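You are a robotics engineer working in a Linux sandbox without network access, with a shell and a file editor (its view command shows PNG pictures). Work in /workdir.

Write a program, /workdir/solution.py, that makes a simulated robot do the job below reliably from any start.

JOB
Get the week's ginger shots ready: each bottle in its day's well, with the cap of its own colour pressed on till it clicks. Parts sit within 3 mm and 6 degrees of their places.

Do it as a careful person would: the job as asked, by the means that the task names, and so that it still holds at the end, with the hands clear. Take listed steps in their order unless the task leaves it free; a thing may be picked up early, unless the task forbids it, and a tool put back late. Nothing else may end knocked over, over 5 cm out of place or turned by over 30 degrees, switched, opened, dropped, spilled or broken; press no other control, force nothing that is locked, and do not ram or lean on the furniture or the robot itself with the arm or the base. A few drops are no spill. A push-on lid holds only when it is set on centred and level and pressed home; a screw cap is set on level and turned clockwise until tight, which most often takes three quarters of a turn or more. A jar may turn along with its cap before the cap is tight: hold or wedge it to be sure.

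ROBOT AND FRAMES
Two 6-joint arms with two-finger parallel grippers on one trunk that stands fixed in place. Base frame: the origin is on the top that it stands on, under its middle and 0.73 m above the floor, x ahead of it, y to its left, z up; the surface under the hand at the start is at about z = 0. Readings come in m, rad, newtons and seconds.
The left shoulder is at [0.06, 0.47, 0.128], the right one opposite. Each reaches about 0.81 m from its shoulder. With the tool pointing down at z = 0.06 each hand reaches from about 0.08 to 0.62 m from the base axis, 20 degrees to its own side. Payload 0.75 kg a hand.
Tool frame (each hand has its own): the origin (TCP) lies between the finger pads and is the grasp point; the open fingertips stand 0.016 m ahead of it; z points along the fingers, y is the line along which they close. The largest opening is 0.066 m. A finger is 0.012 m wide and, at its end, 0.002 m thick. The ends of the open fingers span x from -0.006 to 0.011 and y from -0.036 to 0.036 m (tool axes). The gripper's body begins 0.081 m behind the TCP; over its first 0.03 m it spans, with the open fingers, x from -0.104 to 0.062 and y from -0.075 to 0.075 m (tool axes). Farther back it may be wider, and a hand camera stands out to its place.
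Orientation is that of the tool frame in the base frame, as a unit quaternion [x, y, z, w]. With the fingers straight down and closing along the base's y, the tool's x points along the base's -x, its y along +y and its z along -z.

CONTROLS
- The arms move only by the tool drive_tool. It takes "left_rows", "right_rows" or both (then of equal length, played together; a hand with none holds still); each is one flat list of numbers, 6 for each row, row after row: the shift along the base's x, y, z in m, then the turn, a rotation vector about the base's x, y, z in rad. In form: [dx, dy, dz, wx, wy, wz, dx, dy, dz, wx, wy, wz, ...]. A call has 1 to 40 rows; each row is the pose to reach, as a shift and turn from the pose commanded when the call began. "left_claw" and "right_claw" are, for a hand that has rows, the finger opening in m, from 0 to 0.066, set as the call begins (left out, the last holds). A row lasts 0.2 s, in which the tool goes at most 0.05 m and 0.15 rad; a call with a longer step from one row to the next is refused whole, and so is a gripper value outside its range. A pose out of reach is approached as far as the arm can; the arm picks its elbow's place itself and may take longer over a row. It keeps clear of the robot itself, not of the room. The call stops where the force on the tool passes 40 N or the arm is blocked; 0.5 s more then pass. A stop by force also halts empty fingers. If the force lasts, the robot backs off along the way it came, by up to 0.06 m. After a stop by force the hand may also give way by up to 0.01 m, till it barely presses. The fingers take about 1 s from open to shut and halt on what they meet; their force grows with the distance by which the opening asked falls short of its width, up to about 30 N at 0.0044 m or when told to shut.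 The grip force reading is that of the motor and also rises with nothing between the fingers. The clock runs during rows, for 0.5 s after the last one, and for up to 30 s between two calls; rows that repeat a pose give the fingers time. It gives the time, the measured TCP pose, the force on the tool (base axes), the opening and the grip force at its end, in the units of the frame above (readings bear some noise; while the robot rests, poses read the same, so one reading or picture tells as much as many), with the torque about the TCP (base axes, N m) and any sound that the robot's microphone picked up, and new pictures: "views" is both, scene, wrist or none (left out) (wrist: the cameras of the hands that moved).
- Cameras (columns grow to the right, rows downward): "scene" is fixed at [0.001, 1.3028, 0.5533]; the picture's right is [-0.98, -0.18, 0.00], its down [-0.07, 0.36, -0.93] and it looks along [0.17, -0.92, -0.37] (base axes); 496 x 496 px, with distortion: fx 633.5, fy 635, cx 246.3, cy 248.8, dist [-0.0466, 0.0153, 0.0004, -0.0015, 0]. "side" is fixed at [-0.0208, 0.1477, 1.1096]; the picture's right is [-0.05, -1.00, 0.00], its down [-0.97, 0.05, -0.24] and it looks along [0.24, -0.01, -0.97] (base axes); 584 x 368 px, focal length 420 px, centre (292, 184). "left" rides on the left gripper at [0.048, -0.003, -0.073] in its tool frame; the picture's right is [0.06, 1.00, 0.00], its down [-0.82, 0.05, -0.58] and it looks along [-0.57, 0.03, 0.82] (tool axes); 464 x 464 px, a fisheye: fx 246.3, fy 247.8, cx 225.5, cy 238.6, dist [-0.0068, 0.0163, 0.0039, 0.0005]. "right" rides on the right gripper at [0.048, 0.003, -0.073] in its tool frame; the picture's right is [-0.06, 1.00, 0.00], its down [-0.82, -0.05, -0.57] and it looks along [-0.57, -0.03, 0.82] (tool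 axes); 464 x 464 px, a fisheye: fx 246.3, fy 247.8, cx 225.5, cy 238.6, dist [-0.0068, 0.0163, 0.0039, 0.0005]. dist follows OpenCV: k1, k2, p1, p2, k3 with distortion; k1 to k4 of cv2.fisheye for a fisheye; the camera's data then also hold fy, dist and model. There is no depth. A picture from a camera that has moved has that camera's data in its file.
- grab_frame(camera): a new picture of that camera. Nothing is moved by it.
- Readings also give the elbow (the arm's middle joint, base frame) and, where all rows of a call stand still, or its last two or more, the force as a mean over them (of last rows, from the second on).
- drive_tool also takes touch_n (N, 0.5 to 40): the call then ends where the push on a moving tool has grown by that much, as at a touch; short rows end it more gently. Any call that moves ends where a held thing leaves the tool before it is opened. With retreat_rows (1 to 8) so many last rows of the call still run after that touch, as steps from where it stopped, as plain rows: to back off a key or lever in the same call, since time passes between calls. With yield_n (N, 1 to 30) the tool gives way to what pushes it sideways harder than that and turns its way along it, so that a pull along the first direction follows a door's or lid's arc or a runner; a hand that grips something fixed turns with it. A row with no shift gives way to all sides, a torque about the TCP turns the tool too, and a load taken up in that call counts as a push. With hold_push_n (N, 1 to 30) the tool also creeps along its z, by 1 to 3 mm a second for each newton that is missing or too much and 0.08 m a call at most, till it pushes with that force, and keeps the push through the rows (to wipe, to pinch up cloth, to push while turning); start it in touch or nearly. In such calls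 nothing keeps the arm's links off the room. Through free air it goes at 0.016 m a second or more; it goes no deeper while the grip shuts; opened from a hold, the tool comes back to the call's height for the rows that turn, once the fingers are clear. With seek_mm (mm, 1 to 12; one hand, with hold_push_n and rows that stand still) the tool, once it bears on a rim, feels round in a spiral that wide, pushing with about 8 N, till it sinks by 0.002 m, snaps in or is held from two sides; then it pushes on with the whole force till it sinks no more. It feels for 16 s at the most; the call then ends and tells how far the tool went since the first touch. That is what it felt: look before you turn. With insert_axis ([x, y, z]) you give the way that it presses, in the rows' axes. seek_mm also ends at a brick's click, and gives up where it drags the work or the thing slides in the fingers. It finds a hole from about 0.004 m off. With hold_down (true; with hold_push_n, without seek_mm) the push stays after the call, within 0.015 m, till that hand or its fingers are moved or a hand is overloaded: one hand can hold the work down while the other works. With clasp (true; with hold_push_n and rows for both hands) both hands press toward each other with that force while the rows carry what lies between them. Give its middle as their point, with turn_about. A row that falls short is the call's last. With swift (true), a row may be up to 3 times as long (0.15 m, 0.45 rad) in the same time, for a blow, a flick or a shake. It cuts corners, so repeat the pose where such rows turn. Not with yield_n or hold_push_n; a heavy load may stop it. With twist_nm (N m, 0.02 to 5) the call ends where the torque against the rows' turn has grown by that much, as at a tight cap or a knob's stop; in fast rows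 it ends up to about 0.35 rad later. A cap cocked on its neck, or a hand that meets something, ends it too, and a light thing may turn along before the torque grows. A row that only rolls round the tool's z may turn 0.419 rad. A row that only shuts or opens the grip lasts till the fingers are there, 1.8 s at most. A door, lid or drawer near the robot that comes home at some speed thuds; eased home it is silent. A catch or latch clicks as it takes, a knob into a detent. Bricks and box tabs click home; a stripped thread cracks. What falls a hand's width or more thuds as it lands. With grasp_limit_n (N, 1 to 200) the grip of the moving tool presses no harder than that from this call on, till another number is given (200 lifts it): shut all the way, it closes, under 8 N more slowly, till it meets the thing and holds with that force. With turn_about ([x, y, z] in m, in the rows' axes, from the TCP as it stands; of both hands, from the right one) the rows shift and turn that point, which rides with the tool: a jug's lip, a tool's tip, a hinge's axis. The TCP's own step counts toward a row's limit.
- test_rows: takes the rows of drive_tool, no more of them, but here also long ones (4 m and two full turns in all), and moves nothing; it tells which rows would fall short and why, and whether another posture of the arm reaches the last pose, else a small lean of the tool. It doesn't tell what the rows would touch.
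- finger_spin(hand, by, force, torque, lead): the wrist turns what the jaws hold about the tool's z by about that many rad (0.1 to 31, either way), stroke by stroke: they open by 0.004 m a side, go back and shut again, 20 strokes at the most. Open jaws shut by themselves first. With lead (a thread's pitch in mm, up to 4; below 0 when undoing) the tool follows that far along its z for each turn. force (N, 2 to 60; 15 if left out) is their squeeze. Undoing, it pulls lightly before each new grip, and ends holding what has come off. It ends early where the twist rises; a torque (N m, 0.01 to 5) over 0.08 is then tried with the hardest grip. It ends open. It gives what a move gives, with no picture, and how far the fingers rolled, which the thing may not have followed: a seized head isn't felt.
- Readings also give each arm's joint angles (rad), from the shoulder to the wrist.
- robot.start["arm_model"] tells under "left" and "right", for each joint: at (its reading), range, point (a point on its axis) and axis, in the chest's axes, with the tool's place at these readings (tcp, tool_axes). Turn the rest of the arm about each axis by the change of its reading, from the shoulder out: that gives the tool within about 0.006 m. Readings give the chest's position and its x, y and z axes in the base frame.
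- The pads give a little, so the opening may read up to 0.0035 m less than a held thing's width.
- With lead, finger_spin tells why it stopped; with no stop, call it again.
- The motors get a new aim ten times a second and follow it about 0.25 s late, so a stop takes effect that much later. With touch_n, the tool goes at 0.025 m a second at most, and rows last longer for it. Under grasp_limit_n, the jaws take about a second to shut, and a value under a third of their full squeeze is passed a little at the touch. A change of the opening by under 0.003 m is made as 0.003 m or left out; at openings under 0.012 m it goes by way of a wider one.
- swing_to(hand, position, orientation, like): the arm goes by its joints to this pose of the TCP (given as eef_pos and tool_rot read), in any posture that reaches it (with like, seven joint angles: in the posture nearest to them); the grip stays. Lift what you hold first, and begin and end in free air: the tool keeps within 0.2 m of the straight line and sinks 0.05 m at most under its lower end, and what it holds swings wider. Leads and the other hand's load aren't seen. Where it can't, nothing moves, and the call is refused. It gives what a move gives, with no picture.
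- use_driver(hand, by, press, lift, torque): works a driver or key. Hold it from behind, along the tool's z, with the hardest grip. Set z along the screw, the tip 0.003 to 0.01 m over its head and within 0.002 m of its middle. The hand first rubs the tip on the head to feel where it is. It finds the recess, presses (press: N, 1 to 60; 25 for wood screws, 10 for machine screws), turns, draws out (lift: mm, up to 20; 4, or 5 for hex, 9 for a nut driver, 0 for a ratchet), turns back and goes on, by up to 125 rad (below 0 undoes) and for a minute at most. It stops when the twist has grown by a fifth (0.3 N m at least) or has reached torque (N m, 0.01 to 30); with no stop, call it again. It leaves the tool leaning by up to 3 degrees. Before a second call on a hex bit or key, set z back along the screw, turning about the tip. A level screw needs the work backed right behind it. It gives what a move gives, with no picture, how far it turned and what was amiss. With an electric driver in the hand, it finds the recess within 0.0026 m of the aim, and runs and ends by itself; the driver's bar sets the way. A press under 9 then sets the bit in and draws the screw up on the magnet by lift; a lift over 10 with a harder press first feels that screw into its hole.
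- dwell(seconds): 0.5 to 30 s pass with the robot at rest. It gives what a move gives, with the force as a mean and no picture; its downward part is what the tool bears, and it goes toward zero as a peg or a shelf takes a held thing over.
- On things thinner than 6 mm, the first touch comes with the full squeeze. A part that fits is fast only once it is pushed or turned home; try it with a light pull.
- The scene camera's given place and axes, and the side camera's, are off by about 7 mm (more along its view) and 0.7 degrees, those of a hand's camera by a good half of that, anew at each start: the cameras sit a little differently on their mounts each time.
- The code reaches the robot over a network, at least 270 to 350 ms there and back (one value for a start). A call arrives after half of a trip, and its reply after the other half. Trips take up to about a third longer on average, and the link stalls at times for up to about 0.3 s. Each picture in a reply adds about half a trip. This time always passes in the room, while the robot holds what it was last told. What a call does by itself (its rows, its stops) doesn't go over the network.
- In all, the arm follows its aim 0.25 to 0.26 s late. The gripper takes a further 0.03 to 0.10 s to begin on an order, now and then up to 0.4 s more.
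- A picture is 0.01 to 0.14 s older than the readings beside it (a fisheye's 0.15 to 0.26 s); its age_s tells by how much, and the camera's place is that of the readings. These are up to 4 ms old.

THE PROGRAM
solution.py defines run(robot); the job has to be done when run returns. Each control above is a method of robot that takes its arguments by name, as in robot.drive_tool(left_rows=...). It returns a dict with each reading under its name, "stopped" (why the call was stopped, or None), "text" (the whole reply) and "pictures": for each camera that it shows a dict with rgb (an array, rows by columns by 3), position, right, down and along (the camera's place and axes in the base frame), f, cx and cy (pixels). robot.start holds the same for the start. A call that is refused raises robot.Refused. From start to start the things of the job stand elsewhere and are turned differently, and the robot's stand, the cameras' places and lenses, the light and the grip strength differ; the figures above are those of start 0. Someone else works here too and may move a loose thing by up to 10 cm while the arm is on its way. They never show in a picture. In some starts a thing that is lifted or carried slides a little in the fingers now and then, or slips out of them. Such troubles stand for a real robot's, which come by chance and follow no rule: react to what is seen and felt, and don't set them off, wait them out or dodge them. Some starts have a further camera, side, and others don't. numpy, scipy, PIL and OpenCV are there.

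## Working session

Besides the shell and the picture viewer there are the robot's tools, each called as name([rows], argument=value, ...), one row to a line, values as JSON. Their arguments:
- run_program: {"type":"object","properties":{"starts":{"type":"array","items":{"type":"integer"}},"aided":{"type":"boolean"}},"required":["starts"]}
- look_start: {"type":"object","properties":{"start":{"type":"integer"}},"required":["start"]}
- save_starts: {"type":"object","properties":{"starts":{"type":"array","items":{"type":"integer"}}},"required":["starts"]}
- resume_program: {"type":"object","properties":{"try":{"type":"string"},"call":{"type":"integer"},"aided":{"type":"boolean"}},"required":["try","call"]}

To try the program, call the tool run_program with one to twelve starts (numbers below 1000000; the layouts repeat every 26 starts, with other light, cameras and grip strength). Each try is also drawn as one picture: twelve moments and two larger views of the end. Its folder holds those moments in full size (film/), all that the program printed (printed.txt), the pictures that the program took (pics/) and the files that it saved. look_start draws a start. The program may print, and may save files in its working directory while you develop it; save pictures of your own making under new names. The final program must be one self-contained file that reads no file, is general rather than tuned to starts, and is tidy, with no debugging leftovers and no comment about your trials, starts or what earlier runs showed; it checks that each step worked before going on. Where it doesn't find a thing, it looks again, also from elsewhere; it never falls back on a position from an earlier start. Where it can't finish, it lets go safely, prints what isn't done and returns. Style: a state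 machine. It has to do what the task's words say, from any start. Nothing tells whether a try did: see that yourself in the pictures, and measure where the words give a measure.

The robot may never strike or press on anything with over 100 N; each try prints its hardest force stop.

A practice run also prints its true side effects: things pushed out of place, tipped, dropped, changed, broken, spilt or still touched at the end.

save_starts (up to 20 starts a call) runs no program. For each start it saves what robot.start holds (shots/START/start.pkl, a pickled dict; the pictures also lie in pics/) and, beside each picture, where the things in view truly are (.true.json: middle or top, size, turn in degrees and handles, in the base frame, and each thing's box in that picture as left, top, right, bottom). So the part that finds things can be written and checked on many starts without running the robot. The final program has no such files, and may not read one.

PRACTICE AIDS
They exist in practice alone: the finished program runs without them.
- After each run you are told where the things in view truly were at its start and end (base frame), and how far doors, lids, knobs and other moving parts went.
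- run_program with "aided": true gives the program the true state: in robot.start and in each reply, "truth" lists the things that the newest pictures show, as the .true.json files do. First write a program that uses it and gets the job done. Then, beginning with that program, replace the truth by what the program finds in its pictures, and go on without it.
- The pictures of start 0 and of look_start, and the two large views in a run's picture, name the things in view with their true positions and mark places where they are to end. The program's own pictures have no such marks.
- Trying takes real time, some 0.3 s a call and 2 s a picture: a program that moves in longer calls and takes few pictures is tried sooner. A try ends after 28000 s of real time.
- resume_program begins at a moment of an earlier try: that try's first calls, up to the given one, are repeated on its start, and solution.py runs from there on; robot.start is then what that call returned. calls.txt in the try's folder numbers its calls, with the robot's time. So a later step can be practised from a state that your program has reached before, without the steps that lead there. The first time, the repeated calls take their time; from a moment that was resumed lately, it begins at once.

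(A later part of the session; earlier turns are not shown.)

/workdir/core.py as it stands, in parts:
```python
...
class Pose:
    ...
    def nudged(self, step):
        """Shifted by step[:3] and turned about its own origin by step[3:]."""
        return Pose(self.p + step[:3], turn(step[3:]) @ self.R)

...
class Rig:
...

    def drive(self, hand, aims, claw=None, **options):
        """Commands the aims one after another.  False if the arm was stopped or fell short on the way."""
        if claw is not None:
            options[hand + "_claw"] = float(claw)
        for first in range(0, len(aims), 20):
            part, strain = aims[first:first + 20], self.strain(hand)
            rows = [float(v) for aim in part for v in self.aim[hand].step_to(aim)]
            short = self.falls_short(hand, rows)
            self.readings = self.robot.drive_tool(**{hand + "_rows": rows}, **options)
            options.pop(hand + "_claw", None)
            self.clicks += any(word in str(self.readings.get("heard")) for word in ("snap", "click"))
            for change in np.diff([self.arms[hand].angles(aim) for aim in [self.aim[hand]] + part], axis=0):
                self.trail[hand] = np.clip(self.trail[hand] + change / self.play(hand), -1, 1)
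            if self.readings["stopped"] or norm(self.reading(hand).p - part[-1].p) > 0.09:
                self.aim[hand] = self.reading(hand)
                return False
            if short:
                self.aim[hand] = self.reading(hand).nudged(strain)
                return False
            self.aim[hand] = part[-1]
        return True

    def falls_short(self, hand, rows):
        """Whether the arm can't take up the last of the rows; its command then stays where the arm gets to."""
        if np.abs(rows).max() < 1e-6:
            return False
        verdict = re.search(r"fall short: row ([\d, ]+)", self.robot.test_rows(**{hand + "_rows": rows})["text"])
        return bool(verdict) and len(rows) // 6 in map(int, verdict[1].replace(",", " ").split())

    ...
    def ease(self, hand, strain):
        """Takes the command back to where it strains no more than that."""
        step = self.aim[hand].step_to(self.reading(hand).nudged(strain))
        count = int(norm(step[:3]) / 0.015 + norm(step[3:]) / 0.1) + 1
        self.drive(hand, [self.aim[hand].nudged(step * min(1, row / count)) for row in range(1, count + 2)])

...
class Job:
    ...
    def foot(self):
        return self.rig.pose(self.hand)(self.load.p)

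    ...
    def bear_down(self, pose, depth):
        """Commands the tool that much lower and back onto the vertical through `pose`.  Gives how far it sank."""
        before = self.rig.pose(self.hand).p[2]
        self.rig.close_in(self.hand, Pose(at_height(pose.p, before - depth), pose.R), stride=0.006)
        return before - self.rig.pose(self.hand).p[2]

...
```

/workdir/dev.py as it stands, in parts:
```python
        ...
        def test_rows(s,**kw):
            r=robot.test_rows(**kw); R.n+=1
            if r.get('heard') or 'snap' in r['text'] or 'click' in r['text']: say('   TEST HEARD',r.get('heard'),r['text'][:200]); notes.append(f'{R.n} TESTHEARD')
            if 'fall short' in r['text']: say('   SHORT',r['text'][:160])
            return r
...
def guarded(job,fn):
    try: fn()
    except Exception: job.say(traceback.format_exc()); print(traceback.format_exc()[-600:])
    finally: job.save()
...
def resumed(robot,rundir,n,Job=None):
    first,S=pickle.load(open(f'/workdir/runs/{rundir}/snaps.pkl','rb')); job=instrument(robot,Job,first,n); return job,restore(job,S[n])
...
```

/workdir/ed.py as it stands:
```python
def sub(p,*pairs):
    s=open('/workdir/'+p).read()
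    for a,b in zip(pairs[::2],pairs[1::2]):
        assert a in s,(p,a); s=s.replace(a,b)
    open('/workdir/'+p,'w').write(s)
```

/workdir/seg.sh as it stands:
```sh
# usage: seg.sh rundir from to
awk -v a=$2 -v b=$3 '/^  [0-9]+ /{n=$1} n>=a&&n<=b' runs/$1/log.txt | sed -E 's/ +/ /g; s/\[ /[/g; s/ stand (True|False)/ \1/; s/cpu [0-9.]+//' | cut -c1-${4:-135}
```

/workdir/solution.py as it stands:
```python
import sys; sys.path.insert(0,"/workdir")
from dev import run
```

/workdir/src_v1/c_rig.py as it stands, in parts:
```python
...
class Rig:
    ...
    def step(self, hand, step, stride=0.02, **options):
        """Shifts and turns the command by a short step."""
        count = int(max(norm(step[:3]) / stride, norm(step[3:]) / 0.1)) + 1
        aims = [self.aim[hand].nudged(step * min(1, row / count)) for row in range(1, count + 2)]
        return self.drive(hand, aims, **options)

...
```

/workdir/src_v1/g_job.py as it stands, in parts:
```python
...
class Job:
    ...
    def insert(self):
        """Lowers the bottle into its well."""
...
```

```bash
cd /workdir && sh seg.sh 029_start203 366 434 110 | grep -v ">>"; grep -n "snap" runs/029_start203/log.txt | cut -c1-110
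```

```text
 366 r n3 foot [261.4 -27.6 94.2] F [1 0 3] op 26 tilt [0. -0.7] 
 368 r n3 foot [261.4 -28.5 87.7] F [1 1 3] op 26 tilt [-0.1 -0. ] 
 370 r n3 foot [261.4 -27.8 80.2] F [1 1 4] op 26 tilt [0.1 0.1] 
 372 r n2 foot [261.5 -27.1 80.3] F [1 3 10] op 26 tilt [-0.1 -0. ] 
<< PRESS  ([0.265, -0.03, 0.09], 0)
 374 r n2 foot [261.6 -26.2 80.1] F [2 3 14] op 26 tilt [-0.2 -0.4] 
 376 r n2 foot [262.1 -25.9 80.1] F [0 1 14] op 26 tilt [-0.4 -0.6] 
 378 r n2 foot [262.1 -25.8 79.9] F [1 2 17] op 26 tilt [-0.4 -0.7] 
 380 r n2 foot [261.8 -26.4 78.8] F [0 0 18] op 26 tilt [-0.3 -0.5] 
 382 r n2 foot [261.9 -26.3 77.9] F [-2 -6 19] op 26 tilt [-0.2 -0.1] 
 384 r n2 foot [262. -25.9 74.9] F [1 2 20] op 26 tilt [-0.3 -0.2] 
 386 r n2 foot [261.8 -26.2 71.8] F [-1 -3 20] op 26 tilt [-0.3 -0.2] 
 388 r n4 foot [261.8 -26.3 71.9] F [3 4 4] op 26 tilt [-0.3 -0.2] 
<< RELEASE  ([0.265, -0.03, 0.089], 0)
 389 r n3 foot [260.6 -26.2 71.3] F [0 2 2] op 43 tilt [0.1 -0.2] 
 390 r n1 foot [260.5 -26.3 71.1] F [2 3 2] op 43 tilt [0.1 -0.2] PIC
 fit cap 0.86 d [1.8 -1.7 5.8] [-2.6 0.9] at [262.7 -25. 76.8] tool [1.3 -1.6 14.4] True
 392 r n5 tip [260.4 -28.6 132.6] F [0 -1 -3] op 43 
 394 r n2 tip [259.9 -28.9 144. ] F [0 -1 -3] op 43 
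 395 r n3 tip [260.1 -28.5 145.1] F [0 -1 -3] op 66 
<< CHECK  ([0.266, -0.03, 0.089], 0)
 396 r n1 tip [260. -28.4 145.5] F [0 -1 -4] op 66 PIC
<< TAMP  ([0.266, -0.03, 0.089], 0)
 398 r n2 tip [257.9 -27.5 128.6] F [4 10 2] op 1 
 400 r n2 tip [262.8 -29.6 114.6] F [4 10 1] op 0 
 402 r n2 tip [260.9 -27.7 106. ] F [2 5 1] op 0 
 404 r n2 tip [261. -28.1 105.9] F [0 3 1] op 0 
 406 r n3 tip [261.2 -28.5 100.9] F [2 4 3] op 0 
 408 r n2 tip [261.4 -28.2 99. ] F [1 2 4] op 0 
 410 r n2 tip [261.6 -27.9 99.1] F [2 4 11] op 0 
 412 r n2 tip [261.5 -28. 98.9] F [-1 1 11] op 0 
 414 r n2 tip [261.5 -27.9 98.9] F [-2 -1 13] op 0 
 416 r n2 tip [261.5 -28. 99. ] F [-4 -5 14] op 0 
 418 r n2 tip [261.4 -28. 99. ] F [-4 -8 18] op 0 
 420 r n2 tip [261.4 -28. 98.9] F [0 -1 25] op 0 
 422 r n2 tip [261.5 -27.9 99. ] F [0 0 30] op 0 
 424 r n2 tip [261.5 -27.9 99. ] F [-5 -9 28] op 0 
 426 r n2 tip [261.4 -27.9 99. ] F [-5 -9 31] op 0 
 428 r n2 tip [261.4 -27.8 99. ] F [-5 -10 35] op 0 
 430 r n2 tip [260.8 -27.3 99.1] F [-1 0 1] op 0 stopped in row 2 (right hand): the force on the tool passed i
 432 r n2 tip [263.8 -29. 99.4] F [-1 -2 -2] op 0 
 434 r n4 tip [264.9 -28. 144.3] F [-1 1 -3] op 0 
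237:  272 r n2 foot [261.3  21.2  78.5] F [ 0  0 19] op 26 tilt [-0.1 -0.5]  snap 
487:  566 r n2 foot [259.8  70.4  78.6] F [-2 -2 15] op 26 tilt [ 0.1 -0.5]  snap 
658:  743 r n2 foot [ 265.  -122.    79.1] F [ 0  0 14] op 26 tilt [-0.1 -0.5]  snap 
830:  921 r n2 foot [ 267.8 -217.3   79. ] F [-1 -1 13] op 26 tilt [-0.2 -0.3]  snap 
1005:  1101 r n2 foot [262.4 -72.2  78.8] F [ 1  0 18] op 26 tilt [-0.5 -1.3]  snap 
1173:  1272 r n2 foot [ 265.8 -168.5   79.2] F [-1 -2 19] op 26 tilt [-0.4 -0.4]  snap 
```

```bash
cd /workdir && cat > e4.py <<'EOF'
from dev import *
def run(robot,test=True):
    job,state=resumed(robot,'029_start203',372)
    if not test: job.rig.falls_short=lambda h,r:False
    def f():
        pose=job.rig.pose(job.hand)
        for i in range(6):
            job.bear_down(pose,0.004); r=job.rig.readings; print(round(r['clock'],1),round(job.foot()[2]*1e3,1),round(r['right_force'][2]),r.get('heard'),end=' | ')
        t=robot.test_rows(right_rows=[0,0,0.001,0,0,0]); print({k:str(v)[:60] for k,v in t.items()})
    guarded(job,f)
EOF
printf 'import sys; sys.path.insert(0,"/workdir")\nfrom e4 import run\n' > solution.py; sed -n 372,384p runs/029_start203/calls.txt | tr '\n' ';'
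```

```text
372 472.8 s drive_tool;373 473.2 s test_rows;374 474.5 s drive_tool;375 474.9 s test_rows;376 476.2 s drive_tool;377 476.6 s test_rows;378 477.8 s drive_tool;379 478.1 s test_rows;380 479.4 s drive_tool;381 479.8 s test_rows;382 481.1 s drive_tool;383 481.4 s test_rows;384 482.7 s drive_tool;
```

resume_program(try="029_start203", call=372)

```text
start 203: the program ran to its end; ended at 483 s after 13 calls; force stops 0; side effects: week wed cap is still touched; picture: runs/030_start203/film.png
truly, at the start (base frame, m): marble shot stand middle [0.255, -0.079, 0.018], turned -89.0 degrees; red shot bottle middle [0.258, 0.285, 0.041], turned 24.0 degrees; orange shot bottle middle [0.381, 0.076, 0.041], turned -30.0 degrees; white shot bottle middle [0.406, -0.041, 0.041], turned -83.0 degrees; green shot bottle middle [0.359, 0.184, 0.041], turned -162.0 degrees; blue shot bottle middle [0.043, 0.128, 0.041], turned 24.0 degrees; purple shot bottle middle [0.478, 0.385, 0.041], turned 48.0 degrees; black shot bottle middle [0.205, 0.158, 0.041], turned 38.0 degrees; red bottle cap middle [0.292, -0.445, 0.009], turned -78.0 degrees; orange bottle cap middle [0.298, -0.334, 0.009], turned -53.0 degrees; white bottle cap middle [0.151, -0.103, 0.009], turned -71.0 degrees; green bottle cap middle [0.389, -0.522, 0.009], turned 134.0 degrees; blue bottle cap middle [0.225, -0.418, 0.009], turned -160.0 degrees; purple bottle cap middle [0.444, -0.435, 0.009], turned -55.0 degrees; black bottle cap middle [0.205, -0.319, 0.009], turned 117.0 degrees; leaflet middle [0.622, -0.009, 0.133], turned -89.0 degrees
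truly, at the end (base frame, m): marble shot stand middle [0.255, -0.079, 0.018], turned -89.0 degrees; red shot bottle middle [0.264, 0.065, 0.053], turned 4.0 degrees; orange shot bottle middle [0.265, 0.017, 0.053], turned 29.0 degrees; white shot bottle middle [0.266, -0.03, 0.052], turned -69.0 degrees; green shot bottle middle [0.359, 0.184, 0.041], turned -162.0 degrees; blue shot bottle middle [0.043, 0.128, 0.041], turned 24.0 degrees; purple shot bottle middle [0.478, 0.385, 0.041], turned 48.0 degrees; black shot bottle middle [0.205, 0.158, 0.041], turned 38.0 degrees; red bottle cap middle [0.292, -0.445, 0.009], turned -78.0 degrees; orange bottle cap middle [0.265, 0.017, 0.089], turned -15.0 degrees; white bottle cap middle [0.266, -0.029, 0.089], turned -20.0 degrees; green bottle cap middle [0.389, -0.522, 0.009], turned 134.0 degrees; blue bottle cap middle [0.225, -0.418, 0.009], turned -160.0 degrees; purple bottle cap middle [0.444, -0.435, 0.009], turned -55.0 degrees; black bottle cap middle [0.205, -0.319, 0.009], turned 117.0 degrees; leaflet middle [0.622, -0.009, 0.133], turned -89.0 degrees
474.5 80.2 14 None | 476.2 80.2 16 None | 477.9 80.0 16 None | 479.6 79.1 16 None | 481.3 78.7 18 None | 482.9 75.5 22 None | {'stopped': 'None', 'text': 'every row is in reach', 'every row is in reach': '', 'pictures': '{}'}
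clicks 1 |
```

```bash
cd /workdir && printf 'import sys; sys.path.insert(0,"/workdir")\nimport e4\ndef run(robot): e4.run(robot,False)\n' > solution.py
```

```text
(no output)
```

resume_program(try="029_start203", call=372)

```text
start 203: the program ran to its end; ended at 481 s after 7 calls; force stops 0; side effects: week wed cap is still touched; picture: runs/031_start203/film.png
truly, at the start (base frame, m): marble shot stand middle [0.255, -0.079, 0.018], turned -89.0 degrees; red shot bottle middle [0.258, 0.285, 0.041], turned 24.0 degrees; orange shot bottle middle [0.381, 0.076, 0.041], turned -30.0 degrees; white shot bottle middle [0.406, -0.041, 0.041], turned -83.0 degrees; green shot bottle middle [0.359, 0.184, 0.041], turned -162.0 degrees; blue shot bottle middle [0.043, 0.128, 0.041], turned 24.0 degrees; purple shot bottle middle [0.478, 0.385, 0.041], turned 48.0 degrees; black shot bottle middle [0.205, 0.158, 0.041], turned 38.0 degrees; red bottle cap middle [0.292, -0.445, 0.009], turned -78.0 degrees; orange bottle cap middle [0.298, -0.334, 0.009], turned -53.0 degrees; white bottle cap middle [0.151, -0.103, 0.009], turned -71.0 degrees; green bottle cap middle [0.389, -0.522, 0.009], turned 134.0 degrees; blue bottle cap middle [0.225, -0.418, 0.009], turned -160.0 degrees; purple bottle cap middle [0.444, -0.435, 0.009], turned -55.0 degrees; black bottle cap middle [0.205, -0.319, 0.009], turned 117.0 degrees; leaflet middle [0.622, -0.009, 0.133], turned -89.0 degrees
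truly, at the end (base frame, m): marble shot stand middle [0.255, -0.079, 0.018], turned -89.0 degrees; red shot bottle middle [0.264, 0.065, 0.053], turned 4.0 degrees; orange shot bottle middle [0.265, 0.017, 0.053], turned 29.0 degrees; white shot bottle middle [0.266, -0.029, 0.052], turned -69.0 degrees; green shot bottle middle [0.359, 0.184, 0.041], turned -162.0 degrees; blue shot bottle middle [0.043, 0.128, 0.041], turned 24.0 degrees; purple shot bottle middle [0.478, 0.385, 0.041], turned 48.0 degrees; black shot bottle middle [0.205, 0.158, 0.041], turned 38.0 degrees; red bottle cap middle [0.292, -0.445, 0.009], turned -78.0 degrees; orange bottle cap middle [0.265, 0.017, 0.089], turned -15.0 degrees; white bottle cap middle [0.266, -0.029, 0.089], turned -20.0 degrees; green bottle cap middle [0.389, -0.522, 0.009], turned 134.0 degrees; blue bottle cap middle [0.225, -0.418, 0.009], turned -160.0 degrees; purple bottle cap middle [0.444, -0.435, 0.009], turned -55.0 degrees; black bottle cap middle [0.205, -0.319, 0.009], turned 117.0 degrees; leaflet middle [0.622, -0.009, 0.133], turned -89.0 degrees
474.1 80.2 13 None | 475.4 80.2 15 None | 476.7 79.0 17 snap | 478.0 78.9 16 None | 479.3 77.5 21 None | 480.5 75.1 21 None | {'stopped': 'None', 'text': 'every row is in reach', 'every row is in reach': '', 'pictures': '{}'}
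clicks 2 |
```

```bash
cd /workdir && cat > solution.py <<'EOF'
import sys; sys.path.insert(0,"/workdir")
from dev import *
def run(robot):
    job,state=resumed(robot,'029_start203',372)
    job.rig.falls_short=lambda h,r:time.sleep(0.42)
    def f():
        pose=job.rig.pose(job.hand)
        for i in range(6):
            job.bear_down(pose,0.004); r=job.rig.readings; print(round(r['clock'],1),round(job.foot()[2]*1e3,1),round(r['right_force'][2]),r.get('heard'),end=' | ')
            if r.get('heard'): print([l for l in r['text'].split('\n') if 'snap' in l])
    guarded(job,f)
EOF
```

```text
(no output)
```

resume_program(try="029_start203", call=372)

```text
start 203: the program ran to its end; ended at 483 s after 6 calls; force stops 0; side effects: week wed cap is still touched; picture: runs/032_start203/film.png
truly, at the start (base frame, m): marble shot stand middle [0.255, -0.079, 0.018], turned -89.0 degrees; red shot bottle middle [0.258, 0.285, 0.041], turned 24.0 degrees; orange shot bottle middle [0.381, 0.076, 0.041], turned -30.0 degrees; white shot bottle middle [0.406, -0.041, 0.041], turned -83.0 degrees; green shot bottle middle [0.359, 0.184, 0.041], turned -162.0 degrees; blue shot bottle middle [0.043, 0.128, 0.041], turned 24.0 degrees; purple shot bottle middle [0.478, 0.385, 0.041], turned 48.0 degrees; black shot bottle middle [0.205, 0.158, 0.041], turned 38.0 degrees; red bottle cap middle [0.292, -0.445, 0.009], turned -78.0 degrees; orange bottle cap middle [0.298, -0.334, 0.009], turned -53.0 degrees; white bottle cap middle [0.151, -0.103, 0.009], turned -71.0 degrees; green bottle cap middle [0.389, -0.522, 0.009], turned 134.0 degrees; blue bottle cap middle [0.225, -0.418, 0.009], turned -160.0 degrees; purple bottle cap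 middle [0.444, -0.435, 0.009], turned -55.0 degrees; black bottle cap middle [0.205, -0.319, 0.009], turned 117.0 degrees; leaflet middle [0.622, -0.009, 0.133], turned -89.0 degrees
truly, at the end (base frame, m): marble shot stand middle [0.255, -0.079, 0.018], turned -89.0 degrees; red shot bottle middle [0.264, 0.065, 0.053], turned 4.0 degrees; orange shot bottle middle [0.265, 0.017, 0.053], turned 29.0 degrees; white shot bottle middle [0.266, -0.03, 0.052], turned -69.0 degrees; green shot bottle middle [0.359, 0.184, 0.041], turned -162.0 degrees; blue shot bottle middle [0.043, 0.128, 0.041], turned 24.0 degrees; purple shot bottle middle [0.478, 0.385, 0.041], turned 48.0 degrees; black shot bottle middle [0.205, 0.158, 0.041], turned 38.0 degrees; red bottle cap middle [0.292, -0.445, 0.009], turned -78.0 degrees; orange bottle cap middle [0.265, 0.017, 0.089], turned -15.0 degrees; white bottle cap middle [0.266, -0.029, 0.089], turned -20.0 degrees; green bottle cap middle [0.389, -0.522, 0.009], turned 134.0 degrees; blue bottle cap middle [0.225, -0.418, 0.009], turned -160.0 degrees; purple bottle cap middle [0.444, -0.435, 0.009], turned -55.0 degrees; black bottle cap middle [0.205, -0.319, 0.009], turned 117.0 degrees; leaflet middle [0.622, -0.009, 0.133], turned -89.0 degrees
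474.6 80.2 13 None | 476.3 80.2 15 None | 478.0 80.0 15 None | 479.7 78.8 18 snap | ['heard: snap']
481.4 77.8 20 None | 483.2 75.2 20 None | clicks 2 |
```

```bash
cd /workdir && cat > /tmp/p11.py <<'EOF'
from ed import sub
sub('src/c_rig.py','''    def drive(self, hand, aims, claw=None, **options):
        """Commands the aims one after another.  False if the arm was stopped or fell short on the way."""''',
'''    def drive(self, hand, aims, claw=None, pressing=False, **options):
        """Commands the aims one after another.  False if the arm was stopped or fell short on the way.

        While pressing, the rows aren't tested first: a test's reply carries no sound, and a click is awaited.
        """''',
'''short = self.falls_short(hand, rows)''','''short = not pressing and self.falls_short(hand, rows)''',
'''        self.drive(hand, [self.aim[hand].nudged(step * min(1, row / count)) for row in range(1, count + 2)])''',
'''        aims = [self.aim[hand].nudged(step * min(1, row / count)) for row in range(1, count + 2)]
        self.drive(hand, aims, pressing=True)''')
sub('src/g_job.py','''pose.R), stride=0.006)''','''pose.R), stride=0.006, pressing=True)''')
EOF
PYTHONPATH=. python /tmp/p11.py && sh build.sh && python -c "import core" && cp core.py solution.py && rm -rf src_v5 && cp -r src src_v5
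```

```text
(no output)
```

run_program(starts=[206,207,208,209,210,211])

```text
start 206: the program ran to its end; ended at 1396 s after 1152 calls; force stops 0; side effects: none; picture: runs/033_start206/film.png
truly, at the start (base frame, m): marble shot stand middle [0.329, -0.161, 0.018], turned 85.0 degrees; red shot bottle middle [0.438, 0.045, 0.041], turned -84.0 degrees; orange shot bottle middle [0.338, 0.246, 0.041], turned 84.0 degrees; white shot bottle middle [0.423, 0.265, 0.041], turned 84.0 degrees; green shot bottle middle [0.249, 0.099, 0.041], turned -101.0 degrees; blue shot bottle middle [0.365, 0.091, 0.041], turned 145.0 degrees; purple shot bottle middle [0.335, 0.351, 0.041], turned 177.0 degrees; black shot bottle middle [0.347, 0.448, 0.041], turned 136.0 degrees; red bottle cap middle [0.424, -0.344, 0.009], turned -159.0 degrees; orange bottle cap middle [0.337, -0.405, 0.009], turned -91.0 degrees; white bottle cap middle [0.435, -0.121, 0.009], turned -18.0 degrees; green bottle cap middle [0.133, -0.208, 0.009], turned 143.0 degrees; blue bottle cap middle [0.424, -0.267, 0.009], turned 63.0 degrees; purple bottle cap middle [0.118, -0.277, 0.009], turned 110.0 degrees; black bottle cap middle [0.087, -0.076, 0.009], turned 44.0 degrees; leaflet middle [0.582, -0.059, 0.133], turned -93.0 degrees
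truly, at the end (base frame, m): marble shot stand middle [0.329, -0.161, 0.018], turned 85.0 degrees; red shot bottle middle [0.307, -0.304, 0.053], turned -131.0 degrees; orange shot bottle middle [0.311, -0.256, 0.053], turned 111.0 degrees; white shot bottle middle [0.314, -0.207, 0.053], turned 120.0 degrees; green shot bottle middle [0.317, -0.16, 0.053], turned -54.0 degrees; blue shot bottle middle [0.322, -0.112, 0.053], turned 59.0 degrees; purple shot bottle middle [0.326, -0.065, 0.053], turned -174.0 degrees; black shot bottle middle [0.33, -0.016, 0.053], turned 75.0 degrees; red bottle cap middle [0.307, -0.304, 0.089], turned -114.0 degrees; orange bottle cap middle [0.311, -0.256, 0.089], turned -48.0 degrees; white bottle cap middle [0.314, -0.207, 0.089], turned -73.0 degrees; green bottle cap middle [0.317, -0.16, 0.089], turned 118.0 degrees; blue bottle cap middle [0.322, -0.112, 0.089], turned 161.0 degrees; purple bottle cap middle [0.326, -0.065, 0.089], turned 105.0 degrees; black bottle cap middle [0.33, -0.016, 0.089], turned 64.0 degrees; lid middle [0.64, -0.58, 0.107], turned -78.0 degrees

start 207: the program ran to its end; ended at 1200 s after 952 calls; force stops 0; side effects: none; picture: runs/033_start207/film.png
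truly, at the start (base frame, m): marble shot stand middle [0.16, 0.002, 0.018], turned -89.0 degrees; red shot bottle middle [0.058, 0.211, 0.041], turned 72.0 degrees; orange shot bottle middle [0.379, 0.374, 0.041], turned 91.0 degrees; white shot bottle middle [0.319, -0.01, 0.041], turned -108.0 degrees; green shot bottle middle [0.234, 0.26, 0.041], turned -72.0 degrees; blue shot bottle middle [0.291, 0.133, 0.041], turned 4.0 degrees; purple shot bottle middle [0.269, 0.355, 0.041], turned 55.0 degrees; black shot bottle middle [0.261, -0.065, 0.041], turned 77.0 degrees; red bottle cap middle [0.319, -0.094, 0.009], turned 84.0 degrees; orange bottle cap middle [0.322, -0.244, 0.009], turned -121.0 degrees; white bottle cap middle [0.269, -0.15, 0.009], turned -115.0 degrees; green bottle cap middle [0.142, -0.294, 0.009], turned 67.0 degrees; blue bottle cap middle [0.218, -0.427, 0.009], turned -94.0 degrees; purple bottle cap middle [0.257, -0.249, 0.009], turned -48.0 degrees; black bottle cap middle [-0.029, -0.32, 0.009], turned 173.0 degrees; leaflet middle [0.484, 0.087, 0.133], turned -95.0 degrees
truly, at the end (base frame, m): marble shot stand middle [0.16, 0.002, 0.018], turned -89.0 degrees; red shot bottle middle [0.17, 0.146, 0.053], turned 91.0 degrees; orange shot bottle middle [0.171, 0.099, 0.053], turned 35.0 degrees; white shot bottle middle [0.171, 0.05, 0.053], turned -138.0 degrees; green shot bottle middle [0.171, 0.003, 0.053], turned -144.0 degrees; blue shot bottle middle [0.172, -0.046, 0.053], turned -19.0 degrees; purple shot bottle middle [0.172, -0.093, 0.053], turned 27.0 degrees; black shot bottle middle [0.172, -0.142, 0.053], turned 84.0 degrees; red bottle cap middle [0.17, 0.146, 0.089], turned 81.0 degrees; orange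 bottle cap middle [0.171, 0.099, 0.089], turned -84.0 degrees; white bottle cap middle [0.171, 0.05, 0.089], turned -68.0 degrees; green bottle cap middle [0.171, 0.003, 0.089], turned 77.0 degrees; blue bottle cap middle [0.173, -0.046, 0.089], turned -5.0 degrees; purple bottle cap middle [0.172, -0.093, 0.089], turned -23.0 degrees; black bottle cap middle [0.172, -0.142, 0.089], turned 156.0 degrees; lid middle [0.54, -0.53, 0.107], turned -78.0 degrees

start 208: the program ran to its end; ended at 1363 s after 1071 calls; force stops 0; side effects: none; picture: runs/033_start208/film.png
truly, at the start (base frame, m): marble shot stand middle [0.293, 0.054, 0.018], turned 102.0 degrees; red shot bottle middle [0.347, 0.518, 0.041], turned -88.0 degrees; orange shot bottle middle [0.232, 0.322, 0.041], turned -119.0 degrees; white shot bottle middle [0.383, 0.467, 0.041], turned -93.0 degrees; green shot bottle middle [0.05, 0.104, 0.041], turned 137.0 degrees; blue shot bottle middle [0.162, 0.122, 0.041], turned -106.0 degrees; purple shot bottle middle [0.381, 0.302, 0.041], turned 93.0 degrees; black shot bottle middle [0.479, 0.35, 0.041], turned -94.0 degrees; red bottle cap middle [0.477, -0.279, 0.009], turned 66.0 degrees; orange bottle cap middle [0.131, -0.039, 0.009], turned -95.0 degrees; white bottle cap middle [0.061, -0.076, 0.009], turned -147.0 degrees; green bottle cap middle [0.135, -0.109, 0.009], turned -166.0 degrees; blue bottle cap middle [0.255, -0.377, 0.009], turned -96.0 degrees; purple bottle cap middle [0.303, -0.283, 0.009], turned 38.0 degrees; black bottle cap middle [0.265, -0.219, 0.009], turned -1.0 degrees; leaflet middle [0.577, -0.003, 0.133], turned -99.0 degrees
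truly, at the end (base frame, m): marble shot stand middle [0.293, 0.054, 0.018], turned 102.0 degrees; red shot bottle middle [0.312, -0.088, 0.053], turned 143.0 degrees; orange shot bottle middle [0.302, -0.043, 0.053], turned -89.0 degrees; white shot bottle middle [0.293, 0.006, 0.053], turned -125.0 degrees; green shot bottle middle [0.282, 0.052, 0.053], turned 47.0 degrees; blue shot bottle middle [0.273, 0.1, 0.053], turned -93.0 degrees; purple shot bottle middle [0.263, 0.146, 0.053], turned 59.0 degrees; black shot bottle middle [0.254, 0.193, 0.053], turned -132.0 degrees; red bottle cap middle [0.312, -0.088, 0.089], turned 174.0 degrees; orange bottle cap middle [0.302, -0.043, 0.089], turned -86.0 degrees; white bottle cap middle [0.293, 0.006, 0.089], turned 172.0 degrees; green bottle cap middle [0.282, 0.052, 0.089], turned -177.0 degrees; blue bottle cap middle [0.273, 0.1, 0.089], turned 23.0 degrees; purple bottle cap middle [0.263, 0.146, 0.089], turned 121.0 degrees; black bottle cap middle [0.254, 0.193, 0.089], turned 60.0 degrees; lid middle [0.64, -0.48, 0.107], turned -78.0 degrees

start 209: the program ran to its end; ended at 1433 s after 1103 calls; force stops 0; side effects: none; picture: runs/033_start209/film.png
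truly, at the start (base frame, m): marble shot stand middle [0.254, -0.044, 0.018], turned 90.0 degrees; red shot bottle middle [0.263, 0.264, 0.041], turned -26.0 degrees; orange shot bottle middle [0.234, 0.197, 0.041], turned -40.0 degrees; white shot bottle middle [0.121, 0.166, 0.041], turned -34.0 degrees; green shot bottle middle [0.139, 0.018, 0.041], turned -56.0 degrees; blue shot bottle middle [0.111, 0.083, 0.041], turned -64.0 degrees; purple shot bottle middle [0.301, 0.335, 0.041], turned -37.0 degrees; black shot bottle middle [0.121, 0.315, 0.041], turned 63.0 degrees; red bottle cap middle [0.147, -0.09, 0.009], turned -128.0 degrees; orange bottle cap middle [0.208, -0.342, 0.009], turned -42.0 degrees; white bottle cap middle [0.357, -0.32, 0.009], turned -123.0 degrees; green bottle cap middle [0.068, -0.048, 0.009], turned -176.0 degrees; blue bottle cap middle [0.102, -0.151, 0.009], turned -25.0 degrees; purple bottle cap middle [0.054, 0.077, 0.009], turned 58.0 degrees; black bottle cap middle [0.381, -0.171, 0.009], turned -100.0 degrees; leaflet middle [0.505, 0.127, 0.133], turned -102.0 degrees
truly, at the end (base frame, m): marble shot stand middle [0.254, -0.044, 0.018], turned 90.0 degrees; red shot bottle middle [0.243, -0.187, 0.053], turned -29.0 degrees; orange shot bottle middle [0.242, -0.138, 0.053], turned 5.0 degrees; white shot bottle middle [0.242, -0.092, 0.053], turned 34.0 degrees; green shot bottle middle [0.243, -0.044, 0.053], turned -70.0 degrees; blue shot bottle middle [0.243, 0.004, 0.053], turned -163.0 degrees; purple shot bottle middle [0.244, 0.052, 0.053], turned -104.0 degrees; black shot bottle middle [0.244, 0.101, 0.053], turned 40.0 degrees; red bottle cap middle [0.243, -0.187, 0.089], turned 151.0 degrees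; orange bottle cap middle [0.242, -0.138, 0.089], turned -27.0 degrees; white bottle cap middle [0.242, -0.092, 0.089], turned -71.0 degrees; green bottle cap middle [0.243, -0.044, 0.089], turned 131.0 degrees; blue bottle cap middle [0.243, 0.004, 0.089], turned -39.0 degrees; purple bottle cap middle [0.244, 0.052, 0.089], turned -26.0 degrees; black bottle cap middle [0.244, 0.101, 0.089], turned -57.0 degrees; lid middle [0.54, -0.53, 0.107], turned -78.0 degrees

start 210: the program ran to its end; ended at 1230 s after 1057 calls; force stops 0; side effects: none; picture: runs/033_start210/film.png
truly, at the start (base frame, m): marble shot stand middle [0.269, 0.058, 0.018], turned -89.0 degrees; red shot bottle middle [0.048, 0.336, 0.041], turned -17.0 degrees; orange shot bottle middle [0.405, 0.507, 0.041], turned -57.0 degrees; white shot bottle middle [0.147, 0.336, 0.041], turned 59.0 degrees; green shot bottle middle [0.306, 0.375, 0.041], turned -87.0 degrees; blue shot bottle middle [0.347, 0.278, 0.041], turned 95.0 degrees; purple shot bottle middle [0.37, -0.018, 0.041], turned -117.0 degrees; black shot bottle middle [0.096, 0.066, 0.041], turned -144.0 degrees; red bottle cap middle [0.221, -0.478, 0.009], turned 21.0 degrees; orange bottle cap middle [0.366, -0.209, 0.009], turned -9.0 degrees; white bottle cap middle [0.17, -0.039, 0.009], turned 146.0 degrees; green bottle cap middle [0.475, -0.36, 0.009], turned 150.0 degrees; blue bottle cap middle [0.131, -0.249, 0.009], turned 157.0 degrees; purple bottle cap middle [0.172, -0.135, 0.009], turned -104.0 degrees; black bottle cap middle [0.343, -0.327, 0.009], turned 162.0 degrees; leaflet middle [0.576, -0.024, 0.133], turned -95.0 degrees
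truly, at the end (base frame, m): marble shot stand middle [0.269, 0.058, 0.018], turned -89.0 degrees; red shot bottle middle [0.279, 0.202, 0.053], turned -5.0 degrees; orange shot bottle middle [0.279, 0.153, 0.053], turned -118.0 degrees; white shot bottle middle [0.279, 0.107, 0.053], turned 13.0 degrees; green shot bottle middle [0.28, 0.057, 0.053], turned -126.0 degrees; blue shot bottle middle [0.281, 0.011, 0.053], turned 22.0 degrees; purple shot bottle middle [0.283, -0.037, 0.053], turned -124.0 degrees; black shot bottle middle [0.283, -0.086, 0.053], turned -142.0 degrees; red bottle cap middle [0.279, 0.202, 0.089], turned 142.0 degrees; orange bottle cap middle [0.279, 0.153, 0.089], turned 15.0 degrees; white bottle cap middle [0.279, 0.107, 0.089], turned 76.0 degrees; green bottle cap middle [0.28, 0.057, 0.089], turned -142.0 degrees; blue bottle cap middle [0.281, 0.011, 0.089], turned 151.0 degrees; purple bottle cap middle [0.283, -0.037, 0.089], turned 128.0 degrees; black bottle cap middle [0.283, -0.086, 0.089], turned -150.0 degrees; lid middle [0.64, -0.53, 0.107], turned -78.0 degrees

start 211: the program ran to its end; ended at 1495 s after 1266 calls; force stops 0; side effects: none; picture: runs/033_start211/film.png
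truly, at the start (base frame, m): marble shot stand middle [0.105, -0.178, 0.018], turned 176.0 degrees; red shot bottle middle [0.1, 0.298, 0.041], turned 48.0 degrees; orange shot bottle middle [0.238, 0.167, 0.041], turned 40.0 degrees; white shot bottle middle [0.235, 0.256, 0.041], turned -75.0 degrees; green shot bottle middle [0.076, 0.109, 0.041], turned 124.0 degrees; blue shot bottle middle [0.179, 0.34, 0.041], turned 8.0 degrees; purple shot bottle middle [0.219, -0.046, 0.041], turned -63.0 degrees; black shot bottle middle [0.004, 0.135, 0.041], turned -86.0 degrees; red bottle cap middle [-0.055, -0.286, 0.009], turned 54.0 degrees; orange bottle cap middle [0.094, -0.298, 0.009], turned 33.0 degrees; white bottle cap middle [0.321, -0.264, 0.009], turned 25.0 degrees; green bottle cap middle [0.039, -0.074, 0.009], turned 154.0 degrees; blue bottle cap middle [0.181, 0.149, 0.009], turned 104.0 degrees; purple bottle cap middle [0.288, -0.347, 0.009], turned 38.0 degrees; black bottle cap middle [0.232, -0.291, 0.009], turned -128.0 degrees; leaflet middle [0.459, 0.022, 0.133], turned -94.0 degrees
truly, at the end (base frame, m): marble shot stand middle [0.105, -0.178, 0.018], turned 176.0 degrees; red shot bottle middle [0.247, -0.199, 0.053], turned 96.0 degrees; orange shot bottle middle [0.2, -0.195, 0.053], turned 58.0 degrees; white shot bottle middle [0.152, -0.193, 0.053], turned 170.0 degrees; green shot bottle middle [0.105, -0.188, 0.053], turned -5.0 degrees; blue shot bottle middle [0.056, -0.185, 0.053], turned -31.0 degrees; purple shot bottle middle [0.008, -0.182, 0.053], turned -34.0 degrees; black shot bottle middle [-0.04, -0.178, 0.053], turned -143.0 degrees; red bottle cap middle [0.247, -0.199, 0.089], turned -11.0 degrees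; orange bottle cap middle [0.2, -0.195, 0.089], turned 76.0 degrees; white bottle cap middle [0.152, -0.193, 0.089], turned 89.0 degrees; green bottle cap middle [0.105, -0.188, 0.089], turned -173.0 degrees; blue bottle cap middle [0.056, -0.185, 0.089], turned 177.0 degrees; purple bottle cap middle [0.008, -0.182, 0.089], turned 88.0 degrees; black bottle cap middle [-0.04, -0.178, 0.089], turned -48.0 degrees; lid middle [0.49, -0.53, 0.107], turned -78.0 degrees
```

run_program(starts=[212,213,214,215,216,217])

```text
start 212: the program ran to its end; ended at 1404 s after 1158 calls; force stops 0; side effects: none; picture: runs/034_start212/film.png
truly, at the start (base frame, m): marble shot stand middle [0.244, -0.169, 0.018], turned -7.0 degrees; red shot bottle middle [0.397, 0.3, 0.041], turned 161.0 degrees; orange shot bottle middle [0.409, 0.077, 0.041], turned -166.0 degrees; white shot bottle middle [0.29, 0.01, 0.041], turned -72.0 degrees; green shot bottle middle [0.085, 0.326, 0.041], turned -26.0 degrees; blue shot bottle middle [0.103, 0.248, 0.041], turned -145.0 degrees; purple shot bottle middle [0.285, 0.279, 0.041], turned -115.0 degrees; black shot bottle middle [0.266, 0.215, 0.041], turned -110.0 degrees; red bottle cap middle [0.126, -0.35, 0.009], turned 143.0 degrees; orange bottle cap middle [0.414, -0.395, 0.009], turned 107.0 degrees; white bottle cap middle [0.254, -0.317, 0.009], turned -140.0 degrees; green bottle cap middle [0.326, -0.336, 0.009], turned -66.0 degrees; blue bottle cap middle [0.231, -0.059, 0.009], turned 6.0 degrees; purple bottle cap middle [0.409, -0.298, 0.009], turned -73.0 degrees; black bottle cap middle [0.231, -0.402, 0.009], turned -72.0 degrees; leaflet middle [0.61, -0.056, 0.133], turned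 -77.0 degrees
truly, at the end (base frame, m): marble shot stand middle [0.244, -0.169, 0.018], turned -7.0 degrees; red shot bottle middle [0.103, -0.14, 0.053], turned 45.0 degrees; orange shot bottle middle [0.151, -0.146, 0.053], turned 139.0 degrees; white shot bottle middle [0.198, -0.152, 0.053], turned -70.0 degrees; green shot bottle middle [0.246, -0.158, 0.053], turned -31.0 degrees; blue shot bottle middle [0.293, -0.164, 0.053], turned -175.0 degrees; purple shot bottle middle [0.341, -0.17, 0.053], turned -147.0 degrees; black shot bottle middle [0.388, -0.176, 0.053], turned -105.0 degrees; red bottle cap middle [0.103, -0.14, 0.089], turned 146.0 degrees; orange bottle cap middle [0.151, -0.146, 0.089], turned 107.0 degrees; white bottle cap middle [0.198, -0.152, 0.089], turned -113.0 degrees; green bottle cap middle [0.246, -0.158, 0.089], turned -79.0 degrees; blue bottle cap middle [0.293, -0.164, 0.089], turned 4.0 degrees; purple bottle cap middle [0.341, -0.17, 0.089], turned -101.0 degrees; black bottle cap middle [0.388, -0.176, 0.089], turned -21.0 degrees; lid middle [0.64, -0.58, 0.107], turned -78.0 degrees

start 213: the program ran to its end; ended at 1394 s after 1073 calls; force stops 0; side effects: none; picture: runs/034_start213/film.png
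truly, at the start (base frame, m): marble shot stand middle [0.226, 0.105, 0.018], turned -1.0 degrees; red shot bottle middle [0.232, 0.533, 0.041], turned -111.0 degrees; orange shot bottle middle [0.266, 0.202, 0.041], turned -158.0 degrees; white shot bottle middle [0.308, 0.328, 0.041], turned -94.0 degrees; green shot bottle middle [0.166, 0.349, 0.041], turned -179.0 degrees; blue shot bottle middle [0.158, 0.261, 0.041], turned 22.0 degrees; purple shot bottle middle [0.347, 0.262, 0.041], turned 20.0 degrees; black shot bottle middle [0.183, 0.423, 0.041], turned -179.0 degrees; red bottle cap middle [0.084, -0.23, 0.009], turned 49.0 degrees; orange bottle cap middle [0.145, -0.165, 0.009], turned -16.0 degrees; white bottle cap middle [0.2, 0.02, 0.009], turned -92.0 degrees; green bottle cap middle [0.305, -0.096, 0.009], turned -150.0 degrees; blue bottle cap middle [0.333, -0.375, 0.009], turned 20.0 degrees; purple bottle cap middle [0.431, -0.234, 0.009], turned -107.0 degrees; black bottle cap middle [0.248, 0.009, 0.009], turned -77.0 degrees; lid middle [0.59, -0.48, 0.107], turned -78.0 degrees
truly, at the end (base frame, m): marble shot stand middle [0.226, 0.105, 0.018], turned -1.0 degrees; red shot bottle middle [0.082, 0.119, 0.053], turned 140.0 degrees; orange shot bottle middle [0.13, 0.116, 0.053], turned -139.0 degrees; white shot bottle middle [0.178, 0.116, 0.053], turned 150.0 degrees; green shot bottle middle [0.227, 0.116, 0.053], turned -135.0 degrees; blue shot bottle middle [0.275, 0.115, 0.053], turned 59.0 degrees; purple shot bottle middle [0.323, 0.114, 0.053], turned -43.0 degrees; black shot bottle middle [0.371, 0.114, 0.053], turned 34.0 degrees; red bottle cap middle [0.082, 0.119, 0.089], turned 23.0 degrees; orange bottle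 cap middle [0.13, 0.116, 0.089], turned -96.0 degrees; white bottle cap middle [0.178, 0.116, 0.089], turned -59.0 degrees; green bottle cap middle [0.227, 0.116, 0.089], turned -89.0 degrees; blue bottle cap middle [0.275, 0.115, 0.089], turned 134.0 degrees; purple bottle cap middle [0.323, 0.114, 0.089], turned 170.0 degrees; black bottle cap middle [0.371, 0.114, 0.089], turned -163.0 degrees; lid middle [0.59, -0.48, 0.107], turned -78.0 degrees

start 214: the program ran to its end; ended at 1460 s after 1165 calls; force stops 0; side effects: none; picture: runs/034_start214/film.png
truly, at the start (base frame, m): marble shot stand middle [0.186, -0.077, 0.018], turned -62.0 degrees; red shot bottle middle [0.374, 0.177, 0.041], turned 7.0 degrees; orange shot bottle middle [0.252, 0.453, 0.041], turned 35.0 degrees; white shot bottle middle [0.513, 0.321, 0.041], turned 176.0 degrees; green shot bottle middle [0.247, 0.198, 0.041], turned -90.0 degrees; blue shot bottle middle [0.432, 0.269, 0.041], turned 71.0 degrees; purple shot bottle middle [0.054, 0.182, 0.041], turned 128.0 degrees; black shot bottle middle [0.456, 0.368, 0.041], turned 49.0 degrees; red bottle cap middle [0.531, -0.279, 0.009], turned 112.0 degrees; orange bottle cap middle [0.319, -0.51, 0.009], turned 56.0 degrees; white bottle cap middle [0.501, -0.349, 0.009], turned 146.0 degrees; green bottle cap middle [0.342, 0.019, 0.009], turned 7.0 degrees; blue bottle cap middle [0.032, -0.177, 0.009], turned 141.0 degrees; purple bottle cap middle [0.352, -0.364, 0.009], turned 160.0 degrees; black bottle cap middle [0.372, -0.098, 0.009], turned -152.0 degrees; leaflet middle [0.601, 0.052, 0.133], turned -81.0 degrees
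truly, at the end (base frame, m): marble shot stand middle [0.186, -0.076, 0.018], turned -62.0 degrees; red shot bottle middle [0.129, 0.057, 0.053], turned -29.0 degrees; orange shot bottle middle [0.151, 0.014, 0.053], turned -39.0 degrees; white shot bottle middle [0.173, -0.029, 0.053], turned 13.0 degrees; green shot bottle middle [0.195, -0.072, 0.053], turned -111.0 degrees; blue shot bottle middle [0.218, -0.113, 0.053], turned 45.0 degrees; purple shot bottle middle [0.24, -0.155, 0.053], turned -69.0 degrees; black shot bottle middle [0.262, -0.198, 0.053], turned -3.0 degrees; red bottle cap middle [0.129, 0.057, 0.089], turned -173.0 degrees; orange bottle cap middle [0.151, 0.014, 0.089], turned 157.0 degrees; white bottle cap middle [0.173, -0.029, 0.089], turned -126.0 degrees; green bottle cap middle [0.195, -0.072, 0.089], turned 33.0 degrees; blue bottle cap middle [0.218, -0.113, 0.089], turned 141.0 degrees; purple bottle cap middle [0.24, -0.155, 0.089], turned -160.0 degrees; black bottle cap middle [0.262, -0.198, 0.089], turned 116.0 degrees; lid middle [0.64, -0.58, 0.107], turned -78.0 degrees

start 215: the program ran to its end; ended at 1171 s after 954 calls; force stops 0; side effects: none; picture: runs/034_start215/film.png
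truly, at the start (base frame, m): marble shot stand middle [0.266, -0.046, 0.018], turned -87.0 degrees; red shot bottle middle [0.431, 0.134, 0.041], turned 103.0 degrees; orange shot bottle middle [0.284, 0.197, 0.041], turned -104.0 degrees; white shot bottle middle [0.441, 0.195, 0.041], turned 151.0 degrees; green shot bottle middle [0.07, 0.064, 0.041], turned -11.0 degrees; blue shot bottle middle [0.281, 0.255, 0.041], turned 174.0 degrees; purple shot bottle middle [0.09, 0.264, 0.041], turned -77.0 degrees; black shot bottle middle [0.423, -0.029, 0.041], turned 175.0 degrees; red bottle cap middle [0.415, -0.313, 0.009], turned -135.0 degrees; orange bottle cap middle [0.333, -0.315, 0.009], turned 59.0 degrees; white bottle cap middle [0.405, -0.198, 0.009], turned -178.0 degrees; green bottle cap middle [0.377, 0.019, 0.009], turned -1.0 degrees; blue bottle cap middle [0.181, -0.147, 0.009], turned 69.0 degrees; purple bottle cap middle [0.422, -0.126, 0.009], turned 10.0 degrees; black bottle cap middle [0.051, -0.338, 0.009], turned -85.0 degrees; leaflet middle [0.589, -0.085, 0.133], turned -97.0 degrees
truly, at the end (base frame, m): marble shot stand middle [0.266, -0.046, 0.018], turned -87.0 degrees; red shot bottle middle [0.271, 0.099, 0.053], turned 130.0 degrees; orange shot bottle middle [0.272, 0.049, 0.053], turned -116.0 degrees; white shot bottle middle [0.275, 0.002, 0.053], turned -118.0 degrees; green shot bottle middle [0.277, -0.046, 0.053], turned 26.0 degrees; blue shot bottle middle [0.278, -0.093, 0.053], turned -169.0 degrees; purple shot bottle middle [0.282, -0.142, 0.053], turned -27.0 degrees; black shot bottle middle [0.284, -0.19, 0.053], turned 176.0 degrees; red bottle cap middle [0.271, 0.099, 0.089], turned -73.0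 degrees; orange bottle cap middle [0.272, 0.049, 0.089], turned 98.0 degrees; white bottle cap middle [0.275, 0.002, 0.089], turned 134.0 degrees; green bottle cap middle [0.277, -0.046, 0.089], turned -1.0 degrees; blue bottle cap middle [0.278, -0.093, 0.089], turned -31.0 degrees; purple bottle cap middle [0.282, -0.142, 0.089], turned -66.0 degrees; black bottle cap middle [0.284, -0.19, 0.089], turned -97.0 degrees; lid middle [0.64, -0.58, 0.107], turned -78.0 degrees

start 216: the program ran to its end; ended at 1266 s after 1008 calls; force stops 0; side effects: none; picture: runs/034_start216/film.png
truly, at the start (base frame, m): marble shot stand middle [0.261, -0.056, 0.018], turned -123.0 degrees; red shot bottle middle [0.151, -0.335, 0.041], turned -30.0 degrees; orange shot bottle middle [0.335, -0.306, 0.041], turned 155.0 degrees; white shot bottle middle [0.084, 0.023, 0.041], turned 81.0 degrees; green shot bottle middle [0.02, -0.131, 0.041], turned -74.0 degrees; blue shot bottle middle [0.021, -0.242, 0.041], turned 134.0 degrees; purple shot bottle middle [0.166, -0.265, 0.041], turned 105.0 degrees; black shot bottle middle [0.253, -0.339, 0.041], turned 24.0 degrees; red bottle cap middle [0.131, 0.214, 0.009], turned -81.0 degrees; orange bottle cap middle [0.239, 0.42, 0.009], turned 51.0 degrees; white bottle cap middle [0.21, 0.152, 0.009], turned -51.0 degrees; green bottle cap middle [0.114, 0.348, 0.009], turned 0.0 degrees; blue bottle cap middle [0.015, 0.095, 0.009], turned 108.0 degrees; purple bottle cap middle [0.059, 0.275, 0.009], turned 20.0 degrees; black bottle cap middle [0.128, 0.304, 0.009], turned 180.0 degrees
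truly, at the end (base frame, m): marble shot stand middle [0.261, -0.056, 0.018], turned -123.0 degrees; red shot bottle middle [0.348, 0.058, 0.053], turned -113.0 degrees; orange shot bottle middle [0.323, 0.019, 0.053], turned -175.0 degrees; white shot bottle middle [0.297, -0.023, 0.053], turned 103.0 degrees; green shot bottle middle [0.271, -0.063, 0.053], turned -78.0 degrees; blue shot bottle middle [0.245, -0.103, 0.053], turned 100.0 degrees; purple shot bottle middle [0.218, -0.142, 0.053], turned 107.0 degrees; black shot bottle middle [0.192, -0.183, 0.053], turned 53.0 degrees; red bottle cap middle [0.348, 0.058, 0.089], turned -104.0 degrees; orange bottle cap middle [0.323, 0.019, 0.089], turned -10.0 degrees; white bottle cap middle [0.297, -0.023, 0.089], turned -80.0 degrees; green bottle cap middle [0.271, -0.063, 0.089], turned 148.0 degrees; blue bottle cap middle [0.245, -0.103, 0.089], turned 73.0 degrees; purple bottle cap middle [0.218, -0.142, 0.089], turned 28.0 degrees; black bottle cap middle [0.192, -0.183, 0.089], turned -168.0 degrees

start 217: the program ran to its end; ended at 1315 s after 1126 calls; force stops 0; side effects: none; picture: runs/034_start217/film.png
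truly, at the start (base frame, m): marble shot stand middle [0.267, -0.05, 0.018], turned -90.0 degrees; red shot bottle middle [0.358, 0.11, 0.041], turned 8.0 degrees; orange shot bottle middle [0.357, 0.199, 0.041], turned 150.0 degrees; white shot bottle middle [0.159, 0.228, 0.041], turned 52.0 degrees; green shot bottle middle [0.165, 0.376, 0.041], turned -144.0 degrees; blue shot bottle middle [0.435, 0.09, 0.041], turned -73.0 degrees; purple shot bottle middle [0.233, 0.36, 0.041], turned 137.0 degrees; black shot bottle middle [0.419, 0.004, 0.041], turned 95.0 degrees; red bottle cap middle [0.176, -0.024, 0.009], turned -87.0 degrees; orange bottle cap middle [0.105, -0.083, 0.009], turned 99.0 degrees; white bottle cap middle [0.237, -0.375, 0.009], turned 49.0 degrees; green bottle cap middle [0.376, -0.128, 0.009], turned 74.0 degrees; blue bottle cap middle [0.311, -0.368, 0.009], turned 39.0 degrees; purple bottle cap middle [0.319, -0.524, 0.009], turned -52.0 degrees; black bottle cap middle [0.358, -0.275, 0.009], turned -108.0 degrees; leaflet middle [0.611, 0.063, 0.133], turned -99.0 degrees
truly, at the end (base frame, m): marble shot stand middle [0.267, -0.05, 0.018], turned -90.0 degrees; red shot bottle middle [0.279, 0.094, 0.053], turned -3.0 degrees; orange shot bottle middle [0.279, 0.046, 0.053], turned 130.0 degrees; white shot bottle middle [0.279, -0.002, 0.053], turned 54.0 degrees; green shot bottle middle [0.278, -0.05, 0.053], turned -118.0 degrees; blue shot bottle middle [0.278, -0.098, 0.053], turned -118.0 degrees; purple shot bottle middle [0.279, -0.145, 0.053], turned 135.0 degrees; black shot bottle middle [0.279, -0.194, 0.053], turned 47.0 degrees; red bottle cap middle [0.279, 0.094, 0.089], turned -161.0 degrees; orange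 bottle cap middle [0.279, 0.046, 0.089], turned 92.0 degrees; white bottle cap middle [0.279, -0.002, 0.089], turned 86.0 degrees; green bottle cap middle [0.278, -0.05, 0.089], turned 104.0 degrees; blue bottle cap middle [0.278, -0.098, 0.089], turned 72.0 degrees; purple bottle cap middle [0.279, -0.145, 0.089], turned 30.0 degrees; black bottle cap middle [0.279, -0.194, 0.089], turned -61.0 degrees; lid middle [0.64, -0.58, 0.107], turned -78.0 degrees
```

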